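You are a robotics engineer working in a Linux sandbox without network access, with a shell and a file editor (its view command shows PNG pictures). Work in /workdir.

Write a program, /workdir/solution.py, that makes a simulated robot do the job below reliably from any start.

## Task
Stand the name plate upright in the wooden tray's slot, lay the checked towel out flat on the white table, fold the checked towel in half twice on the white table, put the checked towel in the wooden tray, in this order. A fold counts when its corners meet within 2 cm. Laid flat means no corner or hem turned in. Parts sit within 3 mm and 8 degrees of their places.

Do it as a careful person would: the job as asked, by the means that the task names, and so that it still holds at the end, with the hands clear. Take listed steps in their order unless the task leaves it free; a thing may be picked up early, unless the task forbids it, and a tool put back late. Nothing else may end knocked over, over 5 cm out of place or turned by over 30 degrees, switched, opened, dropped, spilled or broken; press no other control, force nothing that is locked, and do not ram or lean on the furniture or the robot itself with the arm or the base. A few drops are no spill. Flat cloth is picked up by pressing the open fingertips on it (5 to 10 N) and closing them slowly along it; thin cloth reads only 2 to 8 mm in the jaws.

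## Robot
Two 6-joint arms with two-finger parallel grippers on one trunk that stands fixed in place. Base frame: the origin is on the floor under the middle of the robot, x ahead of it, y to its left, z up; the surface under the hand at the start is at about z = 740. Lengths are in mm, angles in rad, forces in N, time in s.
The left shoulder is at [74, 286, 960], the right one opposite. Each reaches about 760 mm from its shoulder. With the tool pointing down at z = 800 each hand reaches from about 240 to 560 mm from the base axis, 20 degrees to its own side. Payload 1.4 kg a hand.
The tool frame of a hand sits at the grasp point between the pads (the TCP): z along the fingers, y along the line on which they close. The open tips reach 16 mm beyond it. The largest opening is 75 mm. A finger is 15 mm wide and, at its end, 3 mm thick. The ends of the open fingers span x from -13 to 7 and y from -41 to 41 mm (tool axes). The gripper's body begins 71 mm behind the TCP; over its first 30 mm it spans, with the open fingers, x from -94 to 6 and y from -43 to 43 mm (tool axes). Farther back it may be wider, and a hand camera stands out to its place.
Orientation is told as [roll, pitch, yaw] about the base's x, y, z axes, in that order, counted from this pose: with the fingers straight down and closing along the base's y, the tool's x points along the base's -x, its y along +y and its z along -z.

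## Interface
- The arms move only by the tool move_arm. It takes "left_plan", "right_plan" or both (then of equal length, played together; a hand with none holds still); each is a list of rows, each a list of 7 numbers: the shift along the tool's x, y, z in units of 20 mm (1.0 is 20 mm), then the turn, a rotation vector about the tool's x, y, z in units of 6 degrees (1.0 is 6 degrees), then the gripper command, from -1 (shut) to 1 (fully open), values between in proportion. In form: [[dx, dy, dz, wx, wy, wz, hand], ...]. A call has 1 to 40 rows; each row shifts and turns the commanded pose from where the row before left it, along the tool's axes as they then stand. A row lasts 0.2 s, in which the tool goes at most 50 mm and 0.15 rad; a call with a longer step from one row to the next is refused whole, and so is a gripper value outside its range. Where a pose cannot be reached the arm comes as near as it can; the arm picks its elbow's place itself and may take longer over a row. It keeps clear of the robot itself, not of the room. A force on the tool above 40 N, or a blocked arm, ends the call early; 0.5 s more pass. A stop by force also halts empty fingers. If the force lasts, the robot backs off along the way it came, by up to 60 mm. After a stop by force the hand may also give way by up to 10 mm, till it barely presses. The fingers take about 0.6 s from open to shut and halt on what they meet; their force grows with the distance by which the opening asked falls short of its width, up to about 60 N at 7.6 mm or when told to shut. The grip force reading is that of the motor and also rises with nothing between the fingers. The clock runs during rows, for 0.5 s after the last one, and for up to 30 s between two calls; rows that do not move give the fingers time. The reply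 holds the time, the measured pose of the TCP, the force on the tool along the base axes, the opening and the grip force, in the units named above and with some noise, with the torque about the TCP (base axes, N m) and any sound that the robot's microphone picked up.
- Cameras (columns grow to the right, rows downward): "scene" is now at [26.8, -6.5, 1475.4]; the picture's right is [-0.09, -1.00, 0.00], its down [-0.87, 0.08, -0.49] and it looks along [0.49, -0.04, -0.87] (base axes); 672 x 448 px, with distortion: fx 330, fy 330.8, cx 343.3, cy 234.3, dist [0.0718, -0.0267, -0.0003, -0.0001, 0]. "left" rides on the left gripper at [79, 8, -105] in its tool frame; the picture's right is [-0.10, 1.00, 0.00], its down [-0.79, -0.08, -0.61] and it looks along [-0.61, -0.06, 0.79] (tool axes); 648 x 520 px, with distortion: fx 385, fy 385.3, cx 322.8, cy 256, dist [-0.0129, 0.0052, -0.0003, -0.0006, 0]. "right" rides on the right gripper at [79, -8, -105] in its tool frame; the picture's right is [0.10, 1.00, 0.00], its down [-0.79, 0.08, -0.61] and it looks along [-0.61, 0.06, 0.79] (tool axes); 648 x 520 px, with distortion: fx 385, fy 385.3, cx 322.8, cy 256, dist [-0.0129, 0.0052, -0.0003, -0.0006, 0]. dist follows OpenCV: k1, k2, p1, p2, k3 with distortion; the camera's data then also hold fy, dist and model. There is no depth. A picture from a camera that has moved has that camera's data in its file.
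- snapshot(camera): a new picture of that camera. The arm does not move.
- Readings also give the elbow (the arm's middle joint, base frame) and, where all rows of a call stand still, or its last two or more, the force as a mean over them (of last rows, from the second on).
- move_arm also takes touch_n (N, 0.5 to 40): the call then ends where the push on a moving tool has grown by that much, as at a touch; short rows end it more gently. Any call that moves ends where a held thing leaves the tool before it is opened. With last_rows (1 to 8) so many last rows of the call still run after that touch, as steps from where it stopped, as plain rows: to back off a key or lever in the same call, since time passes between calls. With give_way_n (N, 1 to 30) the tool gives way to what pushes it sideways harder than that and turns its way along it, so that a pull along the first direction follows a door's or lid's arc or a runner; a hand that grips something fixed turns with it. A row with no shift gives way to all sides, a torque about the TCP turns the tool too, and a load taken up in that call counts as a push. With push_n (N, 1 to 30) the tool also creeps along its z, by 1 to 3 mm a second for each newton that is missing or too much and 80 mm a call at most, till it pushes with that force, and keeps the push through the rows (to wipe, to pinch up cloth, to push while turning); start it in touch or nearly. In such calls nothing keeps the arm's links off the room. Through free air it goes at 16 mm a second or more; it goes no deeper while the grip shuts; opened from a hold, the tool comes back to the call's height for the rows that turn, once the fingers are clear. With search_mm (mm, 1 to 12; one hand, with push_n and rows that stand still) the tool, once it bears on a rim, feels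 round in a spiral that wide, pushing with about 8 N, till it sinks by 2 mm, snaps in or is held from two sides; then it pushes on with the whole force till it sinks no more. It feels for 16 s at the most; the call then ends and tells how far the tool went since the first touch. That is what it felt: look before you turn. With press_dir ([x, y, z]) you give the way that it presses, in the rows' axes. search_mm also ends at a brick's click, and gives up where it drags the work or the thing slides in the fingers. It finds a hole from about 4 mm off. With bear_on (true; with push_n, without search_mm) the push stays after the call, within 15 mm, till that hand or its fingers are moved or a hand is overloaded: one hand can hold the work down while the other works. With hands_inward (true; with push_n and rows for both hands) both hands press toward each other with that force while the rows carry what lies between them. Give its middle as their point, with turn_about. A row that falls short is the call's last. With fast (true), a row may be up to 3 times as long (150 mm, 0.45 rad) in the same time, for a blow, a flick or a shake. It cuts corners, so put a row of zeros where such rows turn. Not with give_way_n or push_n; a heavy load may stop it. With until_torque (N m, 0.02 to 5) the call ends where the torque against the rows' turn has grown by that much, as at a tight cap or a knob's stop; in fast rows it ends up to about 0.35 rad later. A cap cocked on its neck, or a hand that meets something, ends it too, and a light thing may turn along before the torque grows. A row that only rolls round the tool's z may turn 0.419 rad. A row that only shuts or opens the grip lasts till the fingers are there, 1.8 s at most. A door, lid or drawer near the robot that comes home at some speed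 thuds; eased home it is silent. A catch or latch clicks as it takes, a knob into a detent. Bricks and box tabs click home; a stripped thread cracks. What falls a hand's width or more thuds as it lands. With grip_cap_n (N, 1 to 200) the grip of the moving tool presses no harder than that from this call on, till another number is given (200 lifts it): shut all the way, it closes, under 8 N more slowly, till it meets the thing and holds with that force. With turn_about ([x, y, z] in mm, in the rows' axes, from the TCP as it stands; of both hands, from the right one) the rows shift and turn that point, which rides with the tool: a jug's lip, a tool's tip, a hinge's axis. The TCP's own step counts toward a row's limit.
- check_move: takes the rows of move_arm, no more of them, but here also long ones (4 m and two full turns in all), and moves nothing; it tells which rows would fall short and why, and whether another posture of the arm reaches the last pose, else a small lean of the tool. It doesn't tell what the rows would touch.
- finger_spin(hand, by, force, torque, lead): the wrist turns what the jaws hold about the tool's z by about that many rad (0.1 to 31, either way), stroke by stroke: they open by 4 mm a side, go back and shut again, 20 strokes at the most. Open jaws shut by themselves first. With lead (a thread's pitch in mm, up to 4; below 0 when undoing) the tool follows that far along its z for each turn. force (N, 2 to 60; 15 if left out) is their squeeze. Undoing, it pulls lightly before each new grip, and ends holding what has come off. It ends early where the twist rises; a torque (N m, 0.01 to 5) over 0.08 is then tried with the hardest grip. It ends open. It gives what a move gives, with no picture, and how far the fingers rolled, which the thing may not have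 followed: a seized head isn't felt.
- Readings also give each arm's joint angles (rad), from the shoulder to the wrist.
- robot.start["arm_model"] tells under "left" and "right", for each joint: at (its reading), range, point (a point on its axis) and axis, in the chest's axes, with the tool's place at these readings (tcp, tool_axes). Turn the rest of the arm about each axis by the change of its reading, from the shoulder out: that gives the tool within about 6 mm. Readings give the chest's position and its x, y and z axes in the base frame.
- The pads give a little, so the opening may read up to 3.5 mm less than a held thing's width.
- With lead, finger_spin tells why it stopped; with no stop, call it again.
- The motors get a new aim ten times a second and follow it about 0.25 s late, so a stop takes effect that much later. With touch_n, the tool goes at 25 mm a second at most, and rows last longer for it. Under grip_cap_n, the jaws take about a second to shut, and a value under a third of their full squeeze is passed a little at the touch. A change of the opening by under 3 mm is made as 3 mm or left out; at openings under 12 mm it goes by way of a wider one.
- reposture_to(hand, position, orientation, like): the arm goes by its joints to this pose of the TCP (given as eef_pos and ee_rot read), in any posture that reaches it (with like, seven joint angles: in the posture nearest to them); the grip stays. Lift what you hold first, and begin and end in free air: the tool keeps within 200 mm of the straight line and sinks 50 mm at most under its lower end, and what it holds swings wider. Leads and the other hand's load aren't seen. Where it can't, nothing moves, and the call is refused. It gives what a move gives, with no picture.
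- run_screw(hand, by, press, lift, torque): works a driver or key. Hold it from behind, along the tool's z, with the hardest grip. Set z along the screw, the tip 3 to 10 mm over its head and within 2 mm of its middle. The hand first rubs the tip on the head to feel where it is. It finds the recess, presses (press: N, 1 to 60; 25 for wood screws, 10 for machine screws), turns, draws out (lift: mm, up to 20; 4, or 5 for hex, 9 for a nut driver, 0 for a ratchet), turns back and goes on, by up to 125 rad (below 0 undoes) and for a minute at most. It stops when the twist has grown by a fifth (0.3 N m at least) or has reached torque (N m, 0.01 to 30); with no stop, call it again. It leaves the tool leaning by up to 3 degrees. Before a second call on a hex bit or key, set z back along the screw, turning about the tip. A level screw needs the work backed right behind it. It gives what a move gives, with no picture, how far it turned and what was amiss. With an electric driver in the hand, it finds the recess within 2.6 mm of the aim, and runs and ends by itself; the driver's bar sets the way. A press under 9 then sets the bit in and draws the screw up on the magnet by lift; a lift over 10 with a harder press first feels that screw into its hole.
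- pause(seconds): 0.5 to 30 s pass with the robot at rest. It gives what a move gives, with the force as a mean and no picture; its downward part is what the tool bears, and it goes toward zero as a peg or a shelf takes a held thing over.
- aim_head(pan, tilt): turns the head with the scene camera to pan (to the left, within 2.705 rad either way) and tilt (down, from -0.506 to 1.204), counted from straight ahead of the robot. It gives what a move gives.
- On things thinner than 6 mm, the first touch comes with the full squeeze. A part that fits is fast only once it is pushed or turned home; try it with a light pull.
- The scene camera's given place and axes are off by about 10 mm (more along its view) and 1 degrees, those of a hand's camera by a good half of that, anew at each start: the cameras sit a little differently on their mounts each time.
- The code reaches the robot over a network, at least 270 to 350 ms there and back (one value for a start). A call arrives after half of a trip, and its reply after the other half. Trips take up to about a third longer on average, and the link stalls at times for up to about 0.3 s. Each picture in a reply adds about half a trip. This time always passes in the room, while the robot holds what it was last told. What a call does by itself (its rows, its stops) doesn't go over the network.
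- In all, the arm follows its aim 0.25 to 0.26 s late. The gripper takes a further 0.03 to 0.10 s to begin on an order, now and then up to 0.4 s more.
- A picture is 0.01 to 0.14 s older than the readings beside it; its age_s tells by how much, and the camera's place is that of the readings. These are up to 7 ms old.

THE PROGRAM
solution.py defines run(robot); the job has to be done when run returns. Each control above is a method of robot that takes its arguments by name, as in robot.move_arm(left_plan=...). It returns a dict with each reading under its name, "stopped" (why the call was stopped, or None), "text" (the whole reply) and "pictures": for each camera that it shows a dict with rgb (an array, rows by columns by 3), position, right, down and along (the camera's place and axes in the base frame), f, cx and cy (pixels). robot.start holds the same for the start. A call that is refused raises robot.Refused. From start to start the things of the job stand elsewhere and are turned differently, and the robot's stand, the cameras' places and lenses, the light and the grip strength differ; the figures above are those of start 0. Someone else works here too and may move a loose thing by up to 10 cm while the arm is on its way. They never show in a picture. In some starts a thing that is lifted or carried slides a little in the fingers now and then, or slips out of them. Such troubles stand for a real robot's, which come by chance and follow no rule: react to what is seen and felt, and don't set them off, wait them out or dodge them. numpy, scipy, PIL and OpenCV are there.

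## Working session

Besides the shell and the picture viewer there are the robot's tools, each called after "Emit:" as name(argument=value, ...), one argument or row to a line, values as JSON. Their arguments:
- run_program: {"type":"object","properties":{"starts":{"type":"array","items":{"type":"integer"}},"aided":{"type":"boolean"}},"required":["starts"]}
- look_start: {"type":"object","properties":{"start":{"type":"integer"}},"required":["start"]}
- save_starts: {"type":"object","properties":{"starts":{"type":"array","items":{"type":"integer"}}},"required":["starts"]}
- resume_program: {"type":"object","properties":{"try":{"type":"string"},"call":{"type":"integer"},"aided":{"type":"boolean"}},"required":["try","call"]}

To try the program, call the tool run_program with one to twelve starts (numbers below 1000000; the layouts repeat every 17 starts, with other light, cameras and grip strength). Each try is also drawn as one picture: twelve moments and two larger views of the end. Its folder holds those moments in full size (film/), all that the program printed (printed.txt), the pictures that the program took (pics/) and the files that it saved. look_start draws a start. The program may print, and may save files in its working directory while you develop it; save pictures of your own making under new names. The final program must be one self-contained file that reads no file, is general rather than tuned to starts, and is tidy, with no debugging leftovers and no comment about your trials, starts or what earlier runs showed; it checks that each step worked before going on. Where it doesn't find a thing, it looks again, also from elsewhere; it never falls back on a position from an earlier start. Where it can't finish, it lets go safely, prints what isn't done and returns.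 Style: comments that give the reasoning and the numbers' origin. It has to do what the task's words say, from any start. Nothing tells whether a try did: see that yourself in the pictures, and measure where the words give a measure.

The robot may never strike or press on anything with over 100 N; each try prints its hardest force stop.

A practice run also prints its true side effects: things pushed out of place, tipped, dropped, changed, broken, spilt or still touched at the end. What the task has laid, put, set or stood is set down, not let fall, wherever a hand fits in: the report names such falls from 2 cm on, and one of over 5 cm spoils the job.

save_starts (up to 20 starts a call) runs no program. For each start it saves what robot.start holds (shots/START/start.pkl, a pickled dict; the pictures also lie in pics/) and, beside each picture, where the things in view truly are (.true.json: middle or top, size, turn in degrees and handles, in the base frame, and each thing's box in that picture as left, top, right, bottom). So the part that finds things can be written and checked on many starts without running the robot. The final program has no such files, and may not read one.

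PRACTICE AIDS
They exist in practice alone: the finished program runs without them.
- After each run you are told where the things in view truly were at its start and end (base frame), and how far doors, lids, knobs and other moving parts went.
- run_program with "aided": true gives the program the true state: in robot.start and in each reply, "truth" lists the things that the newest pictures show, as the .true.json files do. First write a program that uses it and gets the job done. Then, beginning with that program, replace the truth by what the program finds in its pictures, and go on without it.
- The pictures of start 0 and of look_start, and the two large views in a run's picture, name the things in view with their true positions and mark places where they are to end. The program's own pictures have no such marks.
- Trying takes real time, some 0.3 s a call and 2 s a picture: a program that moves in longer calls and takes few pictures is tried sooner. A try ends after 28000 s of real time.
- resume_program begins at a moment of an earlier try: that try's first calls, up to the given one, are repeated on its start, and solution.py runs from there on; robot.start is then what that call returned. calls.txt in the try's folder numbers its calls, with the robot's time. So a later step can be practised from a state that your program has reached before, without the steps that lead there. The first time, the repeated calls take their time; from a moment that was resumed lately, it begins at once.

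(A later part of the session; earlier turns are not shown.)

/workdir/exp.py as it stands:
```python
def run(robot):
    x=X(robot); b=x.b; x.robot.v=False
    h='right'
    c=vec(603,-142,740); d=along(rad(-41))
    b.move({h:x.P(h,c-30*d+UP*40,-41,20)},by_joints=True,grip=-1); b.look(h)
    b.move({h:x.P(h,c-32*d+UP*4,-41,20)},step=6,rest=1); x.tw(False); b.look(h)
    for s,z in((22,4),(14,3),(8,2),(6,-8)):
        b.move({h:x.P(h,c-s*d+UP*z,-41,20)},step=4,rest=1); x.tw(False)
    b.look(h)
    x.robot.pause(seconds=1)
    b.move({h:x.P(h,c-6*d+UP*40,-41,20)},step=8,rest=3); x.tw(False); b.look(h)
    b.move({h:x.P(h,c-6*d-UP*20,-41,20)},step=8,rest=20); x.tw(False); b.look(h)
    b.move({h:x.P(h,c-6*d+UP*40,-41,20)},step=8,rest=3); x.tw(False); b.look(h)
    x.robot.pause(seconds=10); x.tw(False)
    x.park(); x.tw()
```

View /workdir/tmp/a.png

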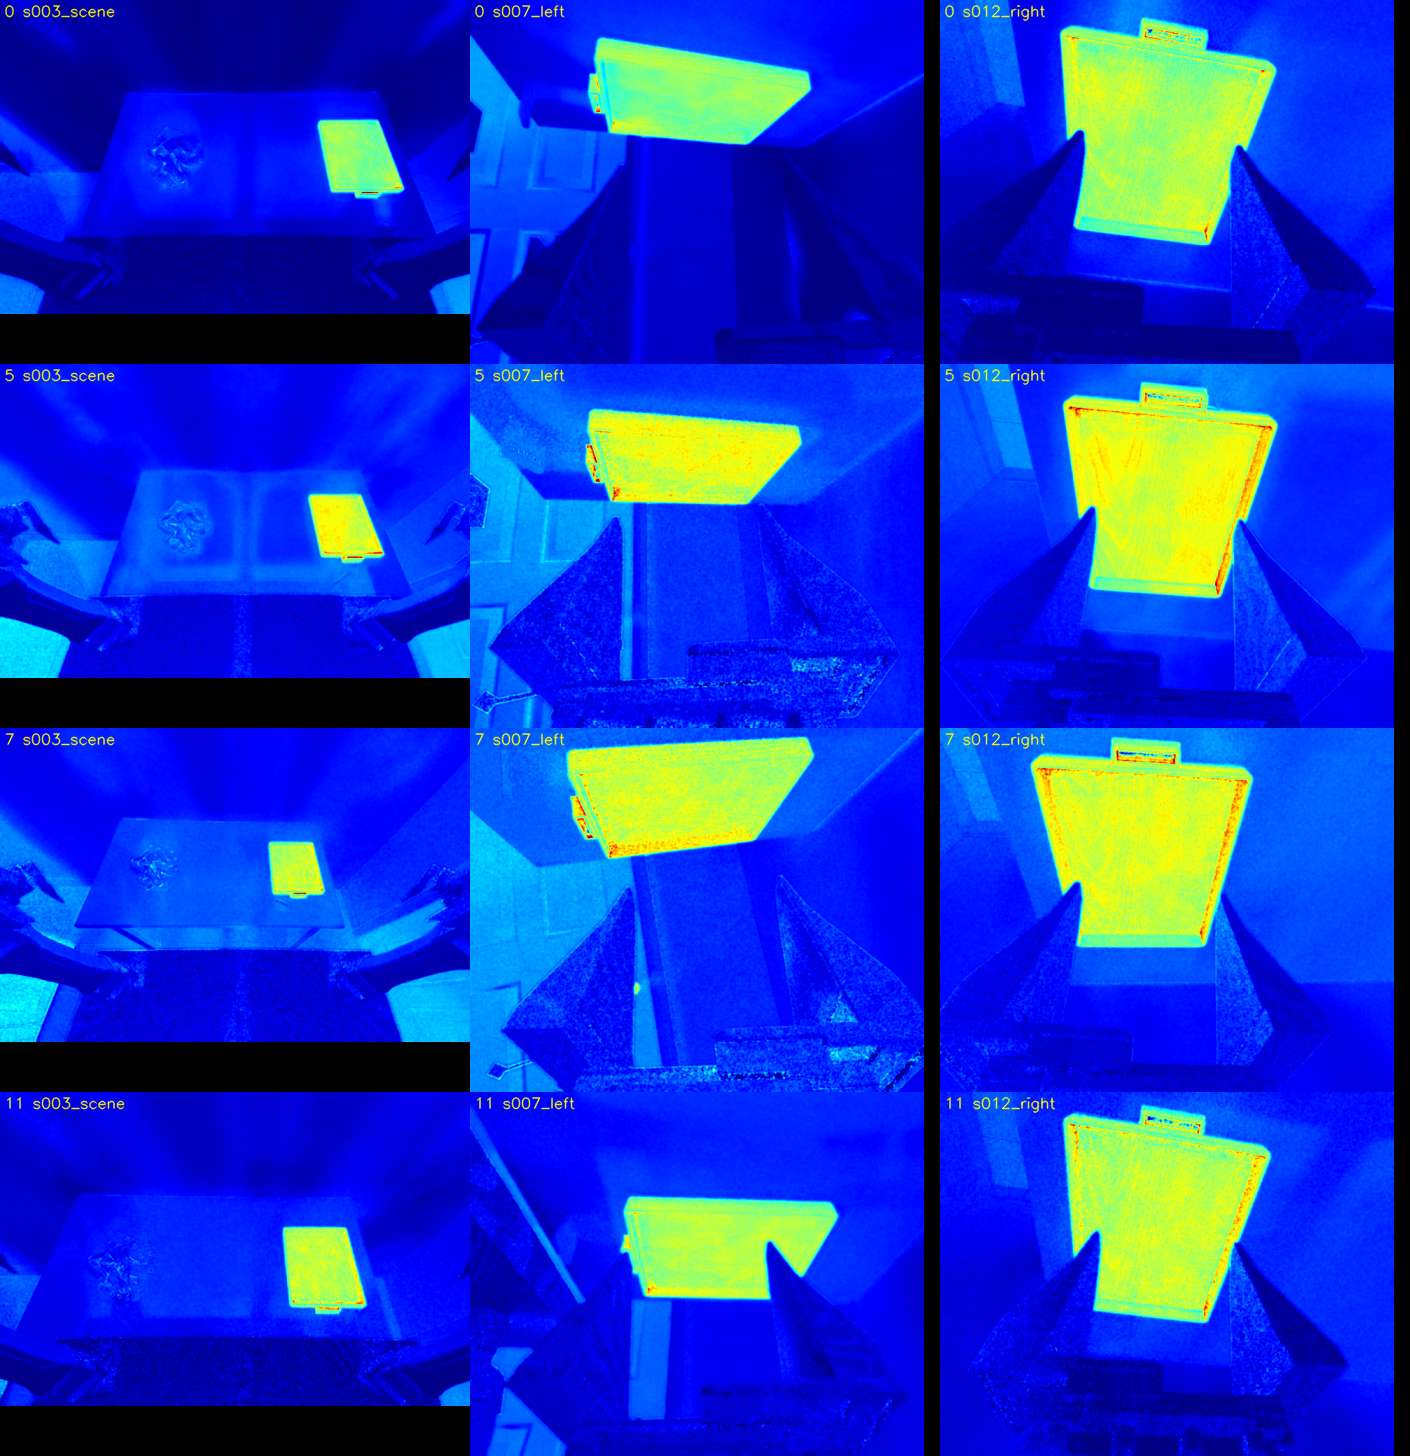

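View /workdir/tmp/b.png

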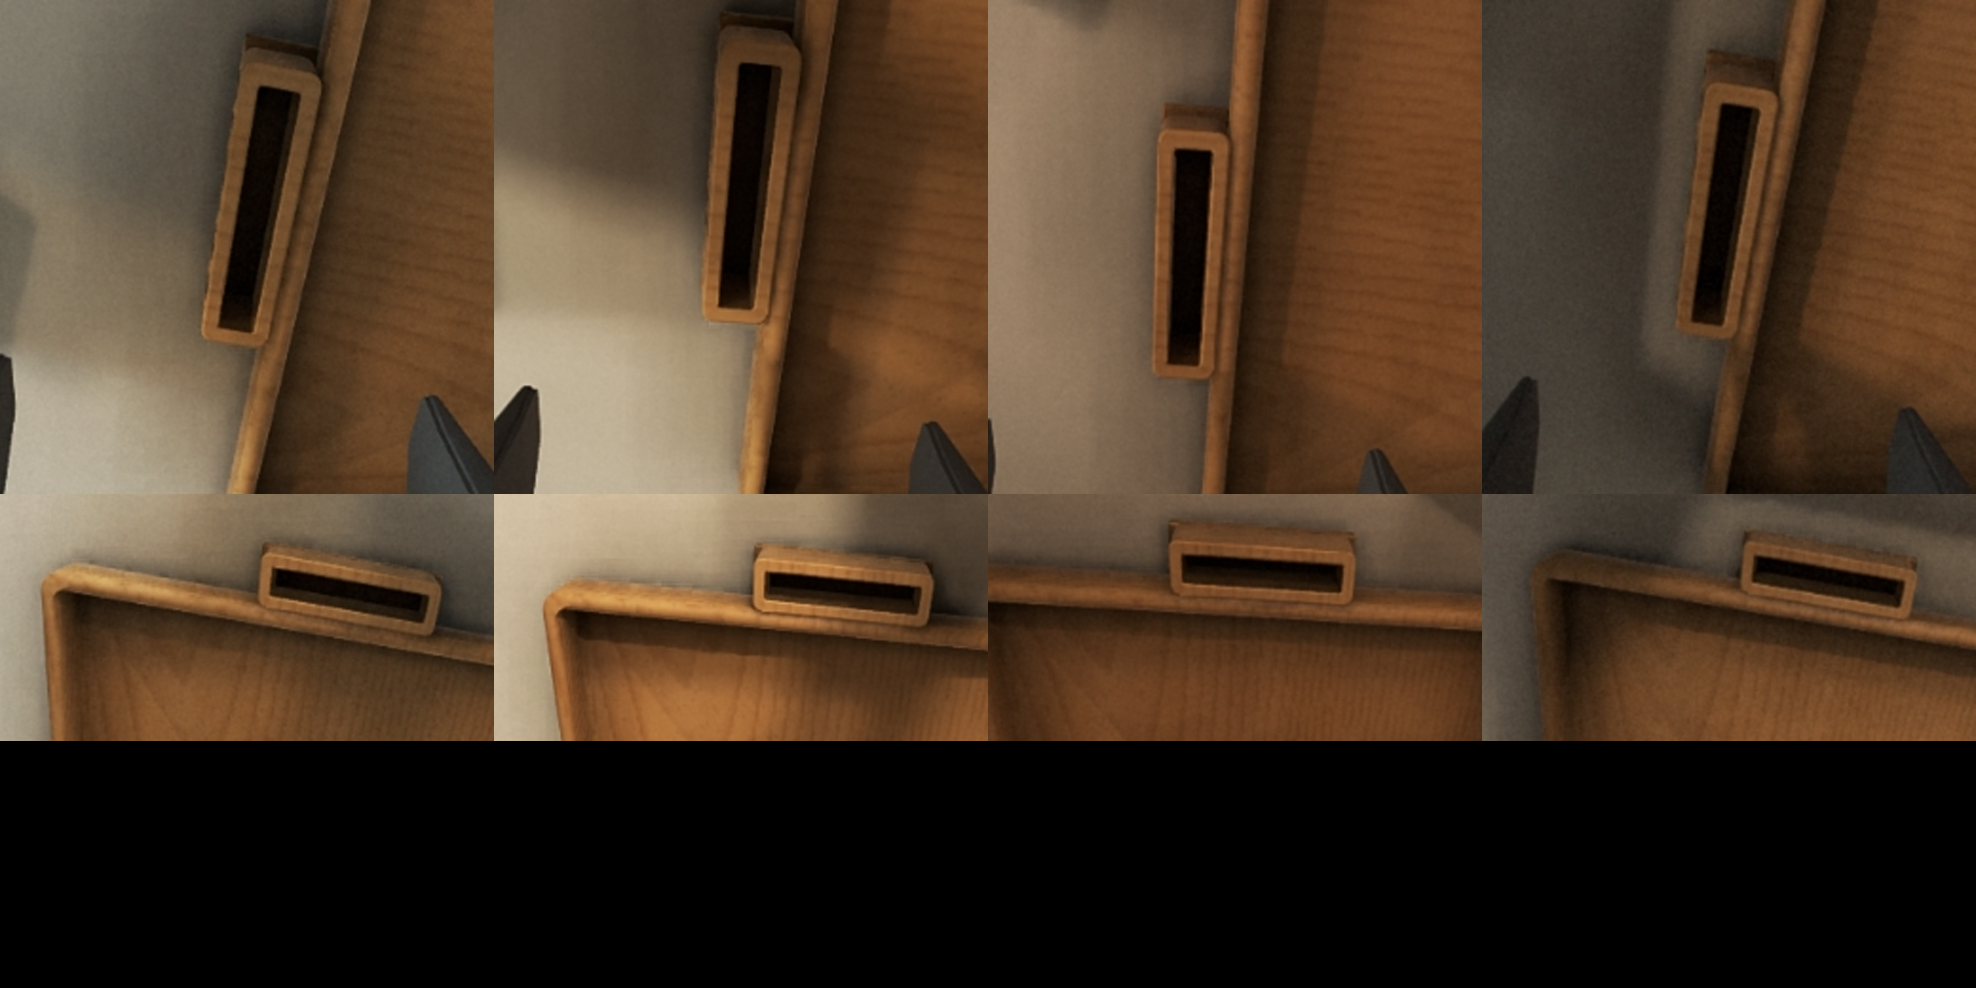

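```bash
cd /workdir; ls; wc -l src/* expc.py exp.py tools/*
```

```text
core0.py
exp.py
expc.py
pics
runs
shots
solution.py
src
start0
tmp
tools
  299 src/a_core.py
   42 src/dev.py
   44 expc.py
   15 exp.py
   16 tools/geo.py
   13 tools/last.sh
   16 tools/mont.py
   11 tools/pk.py
   65 tools/reg.py
   13 tools/tips.py
   17 tools/top.py
  551 total
```

```bash
cd /workdir; cat src/a_core.py
```

```text
import numpy as np
import cv2
from scipy import ndimage, optimize
from scipy.spatial.transform import Rotation

HANDS = ("left", "right")
SIDE = {"left": 1.0, "right": -1.0}
OTHER = {"left": "right", "right": "left"}
UP = np.array([0.0, 0.0, 1.0])
TABLE_Z = 740.0                       # given height of the work surface
TIP = 16.0                            # the fingertips reach this far beyond the TCP
DOWN = np.diag([-1.0, 1.0, -1.0])     # tool axes at roll = pitch = yaw = 0


class Trouble(Exception):
    """A step cannot be done."""


# ---------------------------------------------------------------- geometry

def vec(*v):
    return np.array(v, float)


def norm(v):
    return float(np.linalg.norm(v))


def unit(v):
    return np.asarray(v, float) / max(norm(v), 1e-9)


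def at_height(p, z):
    return vec(p[0], p[1], z)


def heading(v):
    return float(np.arctan2(v[1], v[0]))


def along(angle):
    return vec(np.cos(angle), np.sin(angle), 0.0)


def wrap(angle, period=2 * np.pi):
    return (angle + period / 2) % period - period / 2


def rot(v):
    return Rotation.from_rotvec(v).as_matrix()


def rotvec(R):
    return Rotation.from_matrix(R).as_rotvec()


def tool_down(yaw, lean=0.0, roll=0.0):
    """Fingers down with the hand camera looking toward yaw; lean swings the fingertips
    that way (about the closing line), roll swings them to the left of it."""
    cy, sy, cl, sl, cr, sr = np.cos(yaw), np.sin(yaw), np.cos(lean), np.sin(lean), np.cos(roll), np.sin(roll)
    return (np.array([[cy, -sy, 0], [sy, cy, 0], [0, 0, 1]]) @ np.array([[cl, 0, -sl], [0, 1, 0], [sl, 0, cl]])
            @ np.array([[1, 0, 0], [0, cr, -sr], [0, sr, cr]]) @ DOWN)


# ---------------------------------------------------------------- arm kinematics

class Arm:
    """Closed-form kinematics; the lengths and limits are taken from the robot's arm_model.
    Joints here: azimuth, shoulder, elbow, wrist pitch, wrist side tilt, roll."""

    def __init__(self, model, chest):
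        point, axis = np.array(model["point"]) + chest, np.array(model["axis"])
        at, limits = np.array(model["at"]), np.array(model["range"])
        self.base = at_height(point[0], point[1][2])
        self.offset = norm(point[1] - self.base)
        self.upper, self.fore = norm(point[3] - point[1]), norm(point[4] - point[3])
        self.crank = at[1] + at[3] - np.arccos((point[4] - point[3])[2] / self.fore)
        wrist = point[6] + axis[6] * ((point[5] - point[6]) @ axis[6])
        self.link = norm(wrist - point[4])
        self.tcp = np.array(model["tool_axes"]) @ (np.array(model["tcp"]) + chest - wrist)
        self.limits = np.array([[-2.5, 2.5], limits[1], limits[3], limits[4],
                                limits[5] - np.pi / 2, limits[6]])
        self.error = np.zeros(6)

    def points(self, q):
        """Shoulder, elbow, wrist pitch joint and wrist centre."""
        out = along(q[0])
        pts = [self.base + self.offset * out]
        for length, a in ((self.upper, q[1]), (self.fore, q[1] + q[2] - self.crank),
                          (self.link, q[1] + q[2] + q[3])):
            pts.append(pts[-1] + length * (out * np.sin(a) + UP * np.cos(a)))
        return pts

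    def pose(self, q):
        R = self.axes(q[0], q[1] + q[2] + q[3], q[4], q[5])
        return self.points(q)[3] + R @ self.tcp, R

    @staticmethod
    def axes(azimuth, pitch, side, roll):
        return rot(UP * azimuth) @ Rotation.from_euler("YXZ", [pitch, side, roll]).as_matrix()

    def angles(self, p, R):
        """The inverse of axes."""
        azimuth = heading(p - R @ self.tcp - self.base)
        c, s = np.cos(azimuth), np.sin(azimuth)
        M = np.array([[c, s, 0], [-s, c, 0], [0, 0, 1]]) @ R
        return vec(azimuth, np.arctan2(M[0, 2], M[2, 2]) % (2 * np.pi),
                   -np.arcsin(np.clip(M[1, 2], -1, 1)), np.arctan2(M[1, 0], M[1, 1]))

    def true(self, p, R, error=None):
        """Where the hand is when it reads (p, R). The error is a shift and an offset in each of
        the three wrist joints; these turn the hand about the TCP."""
        error = self.error if error is None else error
        return p + error[:3], self.axes(*(self.angles(p, R) + np.r_[0, error[3:]]))

    def read(self, p, R):
        return self.true(p, R, -self.error)

    def joints(self, p, R):
        """The elbow-up solution, or None beyond the arm's length."""
        w = p - R @ self.tcp - self.base
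        azimuth, pitch, side, roll = self.angles(p, R)
        r = np.hypot(w[0], w[1]) - self.offset - self.link * np.sin(pitch)
        z = w[2] - self.link * np.cos(pitch)
        bend = (r * r + z * z - self.upper ** 2 - self.fore ** 2) / (2 * self.upper * self.fore)
        if abs(bend) >= 1:
            return None
        bend = np.arccos(bend)
        shoulder = np.arctan2(r, z) - np.arctan2(self.fore * np.sin(bend), self.upper + self.fore * np.cos(bend))
        elbow = bend + self.crank
        return vec(azimuth, shoulder, elbow, pitch - shoulder - elbow, side, roll)

    def margin(self, p, R):
        """Rad left to the nearest joint limit; a nearly straight elbow counts as one."""
        q = self.joints(*self.read(p, R))
        if q is None:
            return -1.0
        return float(min((q - self.limits[:, 0]).min(), (self.limits[:, 1] - q).min(),
                         q[2] - self.crank - 0.3))

    def reach(self, tip, yaw, lean=0.0, on_table=False, yaw_cost=1.0):
        """The pose with the fingertips at tip that is nearest to the wished yaw and lean.
        On the table both tips must be level, and beyond 38 degrees of lean the camera would touch."""
        leans = np.arange(-10, 39, 4) if on_table else np.arange(-10, 91, 8)
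        rolls = [0] if on_table else np.arange(-60, 61, 10)
        grid = np.radians([(t, l, r) for t in np.arange(-90, 91, 10) for l in leans for r in rolls])
        grid = np.vstack([[0, lean, 0], grid])
        cost = (yaw_cost * grid[:, 0]) ** 2 + (grid[:, 1] - lean) ** 2 + 1.5 * grid[:, 2] ** 2
        for turn, tilt, roll in grid[np.argsort(cost, kind="stable")]:
            R = tool_down(yaw + turn, tilt, roll)
            p = tip - TIP * R[:, 2]
            if self.margin(p, R) > 0.1 and (not on_table or self.margin(p + 60 * UP, R) > 0.05):
                return p, R
        return None


# ---------------------------------------------------------------- cameras

class View:
    """A picture with the pinhole model of its camera (R: right, down, along as columns)."""

    def __init__(self, picture):
        self.rgb = np.ascontiguousarray(picture["rgb"][:, :, :3]).astype(np.uint8)
        self.K = np.array([[picture["f"], 0, picture["cx"]],
                           [0, picture.get("fy", picture["f"]), picture["cy"]], [0, 0, 1.0]])
        self.dist = np.array(picture.get("dist", np.zeros(5)), float)
        axes = np.array([picture["right"], picture["down"], picture["along"]], float).T
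        self.R = Rotation.from_matrix(axes).as_matrix()
        self.p = np.array(picture["position"], float)

    def project(self, points):
        points = np.asarray(points, float)
        c = (points - self.p) @ self.R
        depth = np.maximum(c[..., 2], 1e-3)
        x, y = c[..., 0] / depth, c[..., 1] / depth
        r2 = np.minimum(x * x + y * y, 2.2)       # the lens polynomial holds only within the picture
        k1, k2, p1, p2, k3 = self.dist[:5]
        gain = 1 + r2 * (k1 + r2 * (k2 + r2 * k3))
        u = x * gain + 2 * p1 * x * y + p2 * (r2 + 2 * x * x)
        v = y * gain + p1 * (r2 + 2 * y * y) + 2 * p2 * x * y
        return np.stack([self.K[0, 0] * u + self.K[0, 2], self.K[1, 1] * v + self.K[1, 2]], -1)

    def rays(self, pixels):
        pixels = np.asarray(pixels, float)
        flat = cv2.undistortPoints(pixels.reshape(-1, 1, 2), self.K, self.dist).reshape(-1, 2)
        d = np.c_[flat, np.ones(len(flat))] @ self.R.T
        return (d / np.linalg.norm(d, axis=1, keepdims=True)).reshape(pixels.shape[:-1] + (3,))

    def on_level(self, pixels, z):
        d = self.rays(pixels)
        return self.p + d * ((z - self.p[2]) / np.minimum(d[..., 2], -1e-3))[..., None]


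# ---------------------------------------------------------------- motion

ROW_MM, ROW_RAD = 20.0, np.radians(6.0)      # the units of a move_arm row
OPEN_MM = 75.0


class Body:
    """Moves the arms to poses in the base frame. Rows are relative, so the commanded pose
    (aim) is kept here; it differs from the measured one when a hand presses on something."""

    def __init__(self, robot):
        self.robot, self.now = robot, robot.start
        chest = np.array(self.now["chest position"], float)
        self.arm = {h: Arm(robot.start["arm_model"][h], chest) for h in HANDS}
        self.grip = {h: 1.0 for h in HANDS}
        self.told = {h: self.reading(h) for h in HANDS}

    def reading(self, hand):
        R = Rotation.from_euler("xyz", self.now[hand + "_ee_rot"]).as_matrix() @ DOWN
        return np.array(self.now[hand + "_eef_pos"], float), R

    def pose(self, hand):
        return self.arm[hand].true(*self.reading(hand))

    def aim(self, hand):
        return self.arm[hand].true(*self.told[hand])

    def tip(self, hand):
        p, R = self.pose(hand)
        return p + TIP * R[:, 2]

    def width(self, hand):
        return float(self.now[hand + "_grip_width"])

    def look(self, camera):
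        return View(self.robot.snapshot(camera=camera)["pictures"][camera])

    def play(self, paths, **options):
        """paths: for each hand a list of (position, axes, grip), one for each row."""
        count = max(len(path) for path in paths.values())
        paths = {h: [(*self.arm[h].read(p, R), grip) for p, R, grip in path] for h, path in paths.items()}
        plans = {}
        for hand, path in paths.items():
            p0, R0 = self.told[hand]
            rows = []
            for p, R, grip in list(path) + [path[-1]] * (count - len(path)):
                row = np.r_[R0.T @ (p - p0) / ROW_MM, rotvec(R0.T @ R) / ROW_RAD, grip]
                rows.append([float(x) for x in row])
                p0, R0 = p, R
            plans[hand] = rows
        for first in range(0, count, 40):
            part = {hand + "_plan": rows[first:first + 40] for hand, rows in plans.items()}
            self.now = self.robot.move_arm(**part, **options)
            for hand in plans:
                self.grip[hand] = part[hand + "_plan"][-1][6]
            if self.now["stopped"]:
                break
        for hand, path in paths.items():
            p, R = self.reading(hand)
            astray = norm(p - path[-1][0]) > 35 or norm(rotvec(R.T @ path[-1][1])) > 0.12
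            self.told[hand] = (p, R) if self.now["stopped"] or astray else path[-1][:2]
        return self.now["stopped"]

    def route(self, hand, start, goal, count, by_joints):
        """count poses from start to goal, on a straight line or evenly in the joints."""
        arm = self.arm[hand]
        steps = np.arange(1, count + 1) / count
        if by_joints:
            q0, q1 = arm.joints(*start), arm.joints(*goal)
            if q0 is not None and q1 is not None:
                return [arm.pose(q0 + s * (q1 - q0)) for s in steps]
        turn = rotvec(start[1].T @ goal[1])
        return [(start[0] + s * (goal[0] - start[0]), start[1] @ rot(s * turn)) for s in steps]

    def move(self, goals, step=40.0, by_joints=False, grip=None, rest=0, **options):
        """goals: for each hand a pose or a list of poses, passed together, at step mm a row."""
        goals = {h: g if isinstance(g, list) else [g] for h, g in goals.items()}
        last = {h: self.aim(h) for h in goals}
        paths = {h: [] for h in goals}
        for k in range(max(len(g) for g in goals.values())):
            ends = {h: g[min(k, len(g) - 1)] for h, g in goals.items()}
            count = 1
            while True:
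                legs = {h: self.route(h, last[h], ends[h], count, by_joints) for h in goals}
                over = max(max(norm(b[0] - a[0]) / step, norm(rotvec(a[1].T @ b[1])) / 0.14)
                           for h, leg in legs.items() for a, b in zip([last[h]] + leg, leg))
                if over <= 1.0:
                    break
                count = max(count + 1, int(count * over))
            for h, leg in legs.items():
                paths[h] += [(p, R, self.grip[h] if grip is None else grip) for p, R in leg]
            last = ends
        return self.play({h: path + path[-1:] * rest for h, path in paths.items()}, **options)

    def jaws(self, hands, grip, rows=4, rest=2, **options):
        """Brings the fingers to grip over that many rows while the arms stand still."""
        paths = {}
        for hand in hands:
            values = list(np.linspace(self.grip[hand], grip, rows + 1)[1:]) + [grip] * rest
            paths[hand] = [(*self.aim(hand), g) for g in values]
        return self.play(paths, **options)


def opening(mm):
    """The gripper command for that opening."""
    return 2.0 * mm / OPEN_MM - 1.0
```

```bash
cd /workdir; cat src/dev.py expc.py tools/pk.py tools/top.py tools/last.sh tools/mont.py; cat tools/reg.py
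```

```text
# ---- development aids
import time as _time, pickle as _pickle
np.set_printoptions(precision=1, suppress=True, linewidth=220)
rad = np.radians


class Spy:
    def __init__(self, robot, verbose=True):
        self._r = robot; self.start = robot.start; self.Refused = robot.Refused; self.n = 0; self.truth = robot.start.get('truth'); self.v = verbose
        self.log = []
        self.last = robot.start

    def __getattr__(self, name):
        f = getattr(self._r, name)
        def call(**k):
            t0 = _time.time()
            r = f(**k); self.n += 1
            if r.get('truth'): self.truth = r['truth']
            if 'left_eef_pos' in r: self.last = r
            if name == 'snapshot':
                rec = dict(pic=r['pictures'][k['camera']], truth=r.get('truth'), cam=k['camera'], state={a: b for a, b in self.last.items() if a not in ('pictures', 'text', 'truth', 'arm_model')})
                rec['pic'] = dict(rec['pic']); rec['png'] = cv2.imencode('.png', rec['pic'].pop('rgb')[:, :, ::-1])[1].tobytes()
                _pickle.dump(rec, open('s%03d_%s.pkl' % (self.n, k['camera']), 'wb'))
                if self.v: print('#%d snap %s' % (self.n, k['camera']))
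            elif name == 'move_arm' and self.v:
                s = ''
                for h in HANDS:
                    if h + '_plan' in k:
                        s += ' %s n%d p%s r%s F%s w%.1f g%.0f' % (h[0], len(k[h + '_plan']), np.array(r[h + '_eef_pos']), np.degrees(r[h + '_ee_rot']), np.array(r[h + '_wrist_force']), r[h + '_grip_width'], r[h + '_grip_force'])
                extra = [l for l in r['text'].split('\n') if not l.startswith(('stopped', 'time', 'left_', 'right_', 'left joints', 'right joints', 'chest', 'head'))]
                print('#%d t%.1f%s %s %s real %.1f' % (self.n, r['time'], s, (r['stopped'] or '')[:90], extra or '', _time.time() - t0))
            return r
        return call

    def thing(self, name):
        for t in self.truth or []:
            if t['name'] == name: return t


ARM_MODEL = {'left': {'at': [0.77405, 0.30491, 0.0, 1.56032, 1.27357, 1.57446, 0.77004], 'range': [[-2.58309, 3.01942], [-1.53589, 2.05949], [0.0, 0.0], [0.03491, 3.05433], [-1.53589, 1.53589], [0.03491, 3.10669], [-2.05949, 2.05949]], 'point': [[60.0, 300.0, -40.9], [74.3, 286.0, 0.0], [74.3, 286.0, 0.0], [131.0, 230.6, 251.8], [311.1, 54.5, 238.1], [339.5, 26.8, 164.2], [311.4, 54.4, 128.8]], 'axis': [[0.0, 0.0, -1.0], [0.6991, 0.715, 0.0], [0.0, 0.0, 0.0], [0.6991, 0.715, 0.0], [0.6991, 0.715, 0.0], [0.715, -0.6991, 0.0028], [-0.0046, -0.0007, 1.0]], 'slides': [False, False, False, False, False, False, False], 'tcp': [268.0, 54.7, -2.4], 'tool_axes': [[-1.0, 0.004, -0.0046], [0.004, 1.0, 0.0007], [0.0046, 0.0007, -1.0]]}, 'right': {'at': [0.46565, 0.14364, 0.0, 1.60727, 1.38876, 1.56661, 0.46408], 'range': [[-2.58309, 3.01942], [-1.53589, 2.05949], [0.0, 0.0], [0.03491, 3.05433], [-1.53589, 1.53589], [0.03491, 3.10669], [-2.05949, 2.05949]], 'point': [[60.0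, -300.0, -40.9], [77.9, -291.0, 0.0], [77.9, -291.0, 0.0], [111.6, -274.0, 261.3], [336.6, -161.0, 276.4], [372.0, -143.2, 202.5], [336.7, -160.8, 167.1]], 'axis': [[0.0, 0.0, 1.0], [-0.4491, 0.8935, 0.0], [0.0, 0.0, 0.0], [-0.4491, 0.8935, 0.0], [-0.4491, 0.8935, 0.0], [-0.8935, -0.4491, -0.0021], [0.0, 0.0046, -1.0]], 'slides': [False, False, False, False, False, False, False], 'tcp': [292.7, -160.2, 36.1], 'tool_axes': [[-1.0, -0.0016, 0.0], [-0.0016, 1.0, 0.0046], [0.0, 0.0046, -1.0]]}}

class X:
    def __init__(s,robot):
        s.robot=Spy(robot)
        if 'arm_model' not in robot.start: robot.start['arm_model']=ARM_MODEL
        if 'left_eef_pos' not in robot.start: 
            r=robot.pause(seconds=0.5); robot.start.update(r)
        s.b=Body(s.robot)
        s.b.arm['left'].error=np.r_[-1,1,0,rad([-0.3,1.8,-4.9])]
        s.b.arm['right'].error=np.r_[1,-1,0,rad([-0.3,2.1,-3.5])]
        for h in HANDS: s.b.grip[h]=-1.0 if s.b.width(h)<10 else opening(s.b.width(h))
    def P(s,h,tip,yaw,lean=0,**k):
        r=s.b.arm[h].reach(np.array(tip,float),rad(yaw),rad(lean),**k)
        if r is None: raise Trouble('no reach %s %s'%(h,tip))
        return r
    def tw(s,snap=True,tag=''):
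        if snap: s.b.look('scene')
        t=s.robot.thing('checked towel'); print('   towel',tag,t and (t['own_corners'],t['lies_open'],t['top_z']),[s.b.tip(h) for h in HANDS],[s.b.width(h) for h in HANDS])
        return np.array(t['own_corners'])
    def park(s,hs=HANDS):
        s.b.move({h:(vec(250,SIDE[h]*520,980),tool_down(SIDE[h]*rad(45))) for h in hs},by_joints=True)
    def tip(s,h): return s.b.tip(h)
    def pinch(s,t,op=44,press=16,look=False,rows=5,up=25):
        b=s.b
        for k in range(3):
            ps={h:s.P(h,at_height(v[0],TABLE_Z),v[1],v[2] if len(v)>2 else 0,on_table=True) for h,v in t.items()}
            for h,(p,R) in ps.items(): print('pinch',h,p,np.degrees(Rotation.from_matrix(R@DOWN).as_euler('xyz')))
            b.move({h:(p+UP*50,R) for h,(p,R) in ps.items()},by_joints=True,grip=opening(op))
            b.move({h:[(p+UP*12,R),(p-UP*press,R)] for h,(p,R) in ps.items()},step=9,rest=1)
            if look:
                for h in t: b.look(h)
            if b.jaws(list(t),-1,rows=rows,rest=2): b.jaws(list(t),-1,rows=2,rest=2)
            b.move({h:(p+UP*up,R) for h,(p,R) in ps.items()},step=14)
            if look:
                for h in t: b.look(h)
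            t={h:v for h,v in t.items() if b.width(h)<0.6}
            if not t: return
            press+=5
        raise Trouble('pinch')
    def release(s,hs,op=30,up=60,off=None):
        b=s.b
        b.jaws(hs,opening(op),rows=3,rest=1)
        b.move({h:(b.aim(h)[0]+UP*up+(off[h] if off else 0),b.aim(h)[1]) for h in hs},step=15)
    def seq(s,l,**k): return s.b.move({h:[q[h] for q in l] for h in l[0]},**k)
import sys,pickle,glob,cv2,numpy as np
sys.path.insert(0,'/workdir/tools')
from mont import mont
def load(f):
    r=pickle.load(open(f,'rb')); r['pic']['rgb']=cv2.imdecode(np.frombuffer(r['png'],np.uint8),1)[:,:,::-1].copy(); return r
def thing(r,name):
    for t in r['truth'] or []:
        if t['name']==name: return t
if __name__=='__main__':
    out,cols,scale=sys.argv[1],int(sys.argv[2]),float(sys.argv[3]); fs=sys.argv[4:]
    cv2.imwrite(out,mont([load(f)['pic']['rgb'][:,:,::-1].copy() for f in fs],cols,scale,[f[5:][-34:-4] for f in fs]))
import sys; sys.path.insert(0,'/workdir/tools'); sys.path.insert(0,'/workdir/src')
from pk import *
from a_core import View
def top(f,x=(150,750),y=(-300,480),res=1.0,z=741):
    r=load(f); v=View(r['pic'])
    X,Y=np.meshgrid(np.arange(x[1],x[0],-res),np.arange(y[1],y[0],-res),indexing='ij')
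    uv=v.project(np.stack([X,Y,X*0+z],-1)).astype(np.float32)
    im=cv2.remap(v.rgb[:,:,::-1].copy(),uv[...,0],uv[...,1],cv2.INTER_CUBIC)
    t=thing(r,'checked towel') if r['truth'] else None
    if t:
        for k,c in enumerate(t['own_corners']):
            q=v.on_level(v.project(np.array(c)),z)
            cv2.circle(im,(int((y[1]-q[1])/res),int((x[1]-q[0])/res)),3,(255,0,0),-1)
    return im
if __name__=='__main__':
    out,cols,res=sys.argv[1],int(sys.argv[2]),float(sys.argv[3]); fs=sys.argv[4:]
    cv2.imwrite(out,mont([top(f,res=res) for f in fs],cols,1.0,[f[5:][-34:-4] for f in fs]))
#!/bin/bash
# montage of the newest run's pictures, scene pictures also as top views
d=$(ls -d runs/* | tail -1)
python - "$d" "${1:-4}" "${2:-0.7}" <<'P'
import sys,glob; sys.path.insert(0,'/workdir/tools')
from top import *
d=sys.argv[1]; fs=sorted(glob.glob(d+'/s*.pkl'))
ims=[load(f)['pic']['rgb'][:,:,::-1].copy() for f in fs]; lab=[f[5:-4] for f in fs]
sc=[f for f in fs if 'scene' in f]
ims.append(top(sc[-1],x=(200,720),y=(-280,368))); lab.append('top')
cv2.imwrite('/workdir/tmp/a.png',mont(ims,int(sys.argv[2]),float(sys.argv[3]),lab))
P
tail -1 $d/calls.txt
import sys, cv2, numpy as np
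def mont(ims, cols, scale=1.0, labels=None):
    ims=[cv2.resize(i,None,fx=scale,fy=scale,interpolation=cv2.INTER_AREA if scale<1 else cv2.INTER_CUBIC) for i in ims]
    h=max(i.shape[0] for i in ims); w=max(i.shape[1] for i in ims)
    rows=(len(ims)+cols-1)//cols
    out=np.zeros((rows*h,cols*w,3),np.uint8)
    for k,i in enumerate(ims):
        r,c=divmod(k,cols)
        if i.ndim==2: i=cv2.cvtColor(i,cv2.COLOR_GRAY2BGR)
        out[r*h:r*h+i.shape[0],c*w:c*w+i.shape[1]]=i
        if labels: cv2.putText(out,str(labels[k]),(c*w+4,r*h+16),cv2.FONT_HERSHEY_SIMPLEX,0.5,(0,255,255),1,cv2.LINE_AA)
    return out
if __name__=='__main__':
    out,cols,scale=sys.argv[1],int(sys.argv[2]),float(sys.argv[3])
    fs=sys.argv[4:]
    cv2.imwrite(out,mont([cv2.imread(f) for f in fs],cols,scale,[f[-28:] for f in fs]))
import sys; sys.path.insert(0,'/workdir/tools'); sys.path.insert(0,'/workdir/src')
from pk import *
from a_core import *
import copy
np.set_printoptions(precision=1,suppress=True,linewidth=200)
def tips(v,p,R,w):
    out=[]
    g=cv2.GaussianBlur(v.rgb[:,:,0].astype(np.float32),(0,0),0.8)
    for s in(-1,1):
        u,r=v.project(p+R@vec(6,s*(w/2+1.2),16)).astype(int)
        win=g[r-50:r+60,u-55:u+55]
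        lo,hi=np.percentile(win,4),np.percentile(win[:30],50)
        lab,n=ndimage.label(win<(lo+hi)/2)
        k=np.bincount(lab[-1][lab[-1]>0]).argmax()
        ys,xs=np.nonzero(lab==k); m=ys<=ys.min()+2
        out.append((xs[m].mean()+u-55,ys.min()+r-50-0.0))
    return np.array(out)
def mount(v,p,R,w):
    uv=tips(v,p,R,w); P=np.array([p+R@vec(6,s*(w/2+1.2),16) for s in(-1,1)])
    f=lambda d:(v.project(P-R@d)-uv).ravel()
    r=optimize.least_squares(f,np.zeros(3)); return r.x,r.fun
def state(r,h):
    return np.array(r[h+'_eef_pos']),Rotation.from_euler('xyz',r[h+'_ee_rot']).as_matrix()@DOWN
def red(rgb):
    f=cv2.GaussianBlur(rgb.astype(np.float32),(0,0),0.7)+4
    return np.log(f[...,0]/f[...,1])
if __name__=='__main__':
    A=[]
    for i in range(17):
        d=pickle.load(open(f'/workdir/shots/{i}/start.pkl','rb'))
        for h in HANDS:
            v=View(d['pictures'][h]); m,res=mount(v,*state(d,h),d[h+'_grip_width']); A.append(m)
            if i<3: print(i,h,m,res)
    print(np.median(A,0),np.std(A,0))
    s=load('/workdir/runs/008_start0/s030_scene.pkl'); sv=View(s['pic'])
    g=cv2.GaussianBlur(sv.rgb.astype(np.float32).mean(2),(0,0),0.6)
    # table corners and the far right towel corner read from the picture
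    P=np.array([[775,480,740],[775,-590,740],[185,-590,740.]]); 
    uv=np.array([[331,310],[1125,260],[1327,687]])/2.2-0.27
    P=np.vstack([P,[[526,-156,754]],[[615,-307.5,770],[615,-532.5,770],[325,-532.5,770]]]); uv=np.vstack([uv,[[0,0]],np.array([[950,352],[1131,339],[1220,546]])/2.2-0.27])
    keep=[0,1,2,4,5,6]
    def mv(v,x,c):
        w=copy.copy(v); Q=rot(x[:3]); w.R=Q@v.R; w.p=c+Q@(v.p-c)+x[3:]; return w
    r=optimize.least_squares(lambda x:np.r_[(mv(sv,x,sv.p).project(P[keep])-uv[keep]).ravel(),x[:3]/0.02,x[3:]/12],np.zeros(6),x_scale=[.01]*3+[5]*3)
    print('scene',np.degrees(r.x[:3]),r.x[3:],r.fun); sv=mv(sv,r.x,sv.p)
    SR=red(sv.rgb)
    for h in HANDS:
        r0=load('/workdir/runs/009_start0/s0%s_%s.pkl'%({'left':'20','right':'45'}[h],h))
        m,res=mount(View(r0['pic']),*state(r0['state'],h),74.9); print(h,m,res)
        for f in sorted(glob.glob(f'/workdir/runs/009_start0/s*_{h}.pkl')):
            r=load(f); v=View(r['pic']); p,R=state(r['state'],h); v.p=v.p+R@m
            HR=cv2.GaussianBlur(red(v.rgb),(0,0),3); dark=ndimage.binary_dilation((v.rgb[:,:,0]<85),iterations=8)
            ys,xs=np.mgrid[10:400:6,10:640:6]; ok=~dark[ys,xs]; px=np.c_[xs[ok],ys[ok]].astype(float)
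            G=v.on_level(px,741); ok=(G[:,0]>345)&(G[:,0]<550)&(G[:,1]>-175)&(G[:,1]<215); px=px[ok]; val=HR[px[:,1].astype(int),px[:,0].astype(int)]; val=(val-val.mean())/val.std()
            rc=v.rays(px)@v.R
            def res(x):
                w=mv(v,x,p); d=rc@w.R.T; G=w.p+d*((741.5-w.p[2])/d[:,2])[:,None]; q=sv.project(G)
                a=ndimage.map_coordinates(SR,[q[:,1],q[:,0]],order=1); return (a-a.mean())/a.std()-val
            best=None
            for dx in(-12,0,12):
                for dy in(-12,0,12):
                    o=optimize.least_squares(res,[0,0,0,dx,dy,0],x_scale=[.01]*3+[2]*3,diff_step=None,max_nfev=25)
                    if best is None or o.cost<best.cost: best=o
            x=best.x
            print(f[-14:-4],p,np.degrees(r['state'][h+'_ee_rot']),'rot base',np.degrees(x[:3]),'tool',np.degrees(R.T@x[:3]),'dp',x[3:],'rms %.2f'%np.sqrt(np.mean(best.fun**2)))
```

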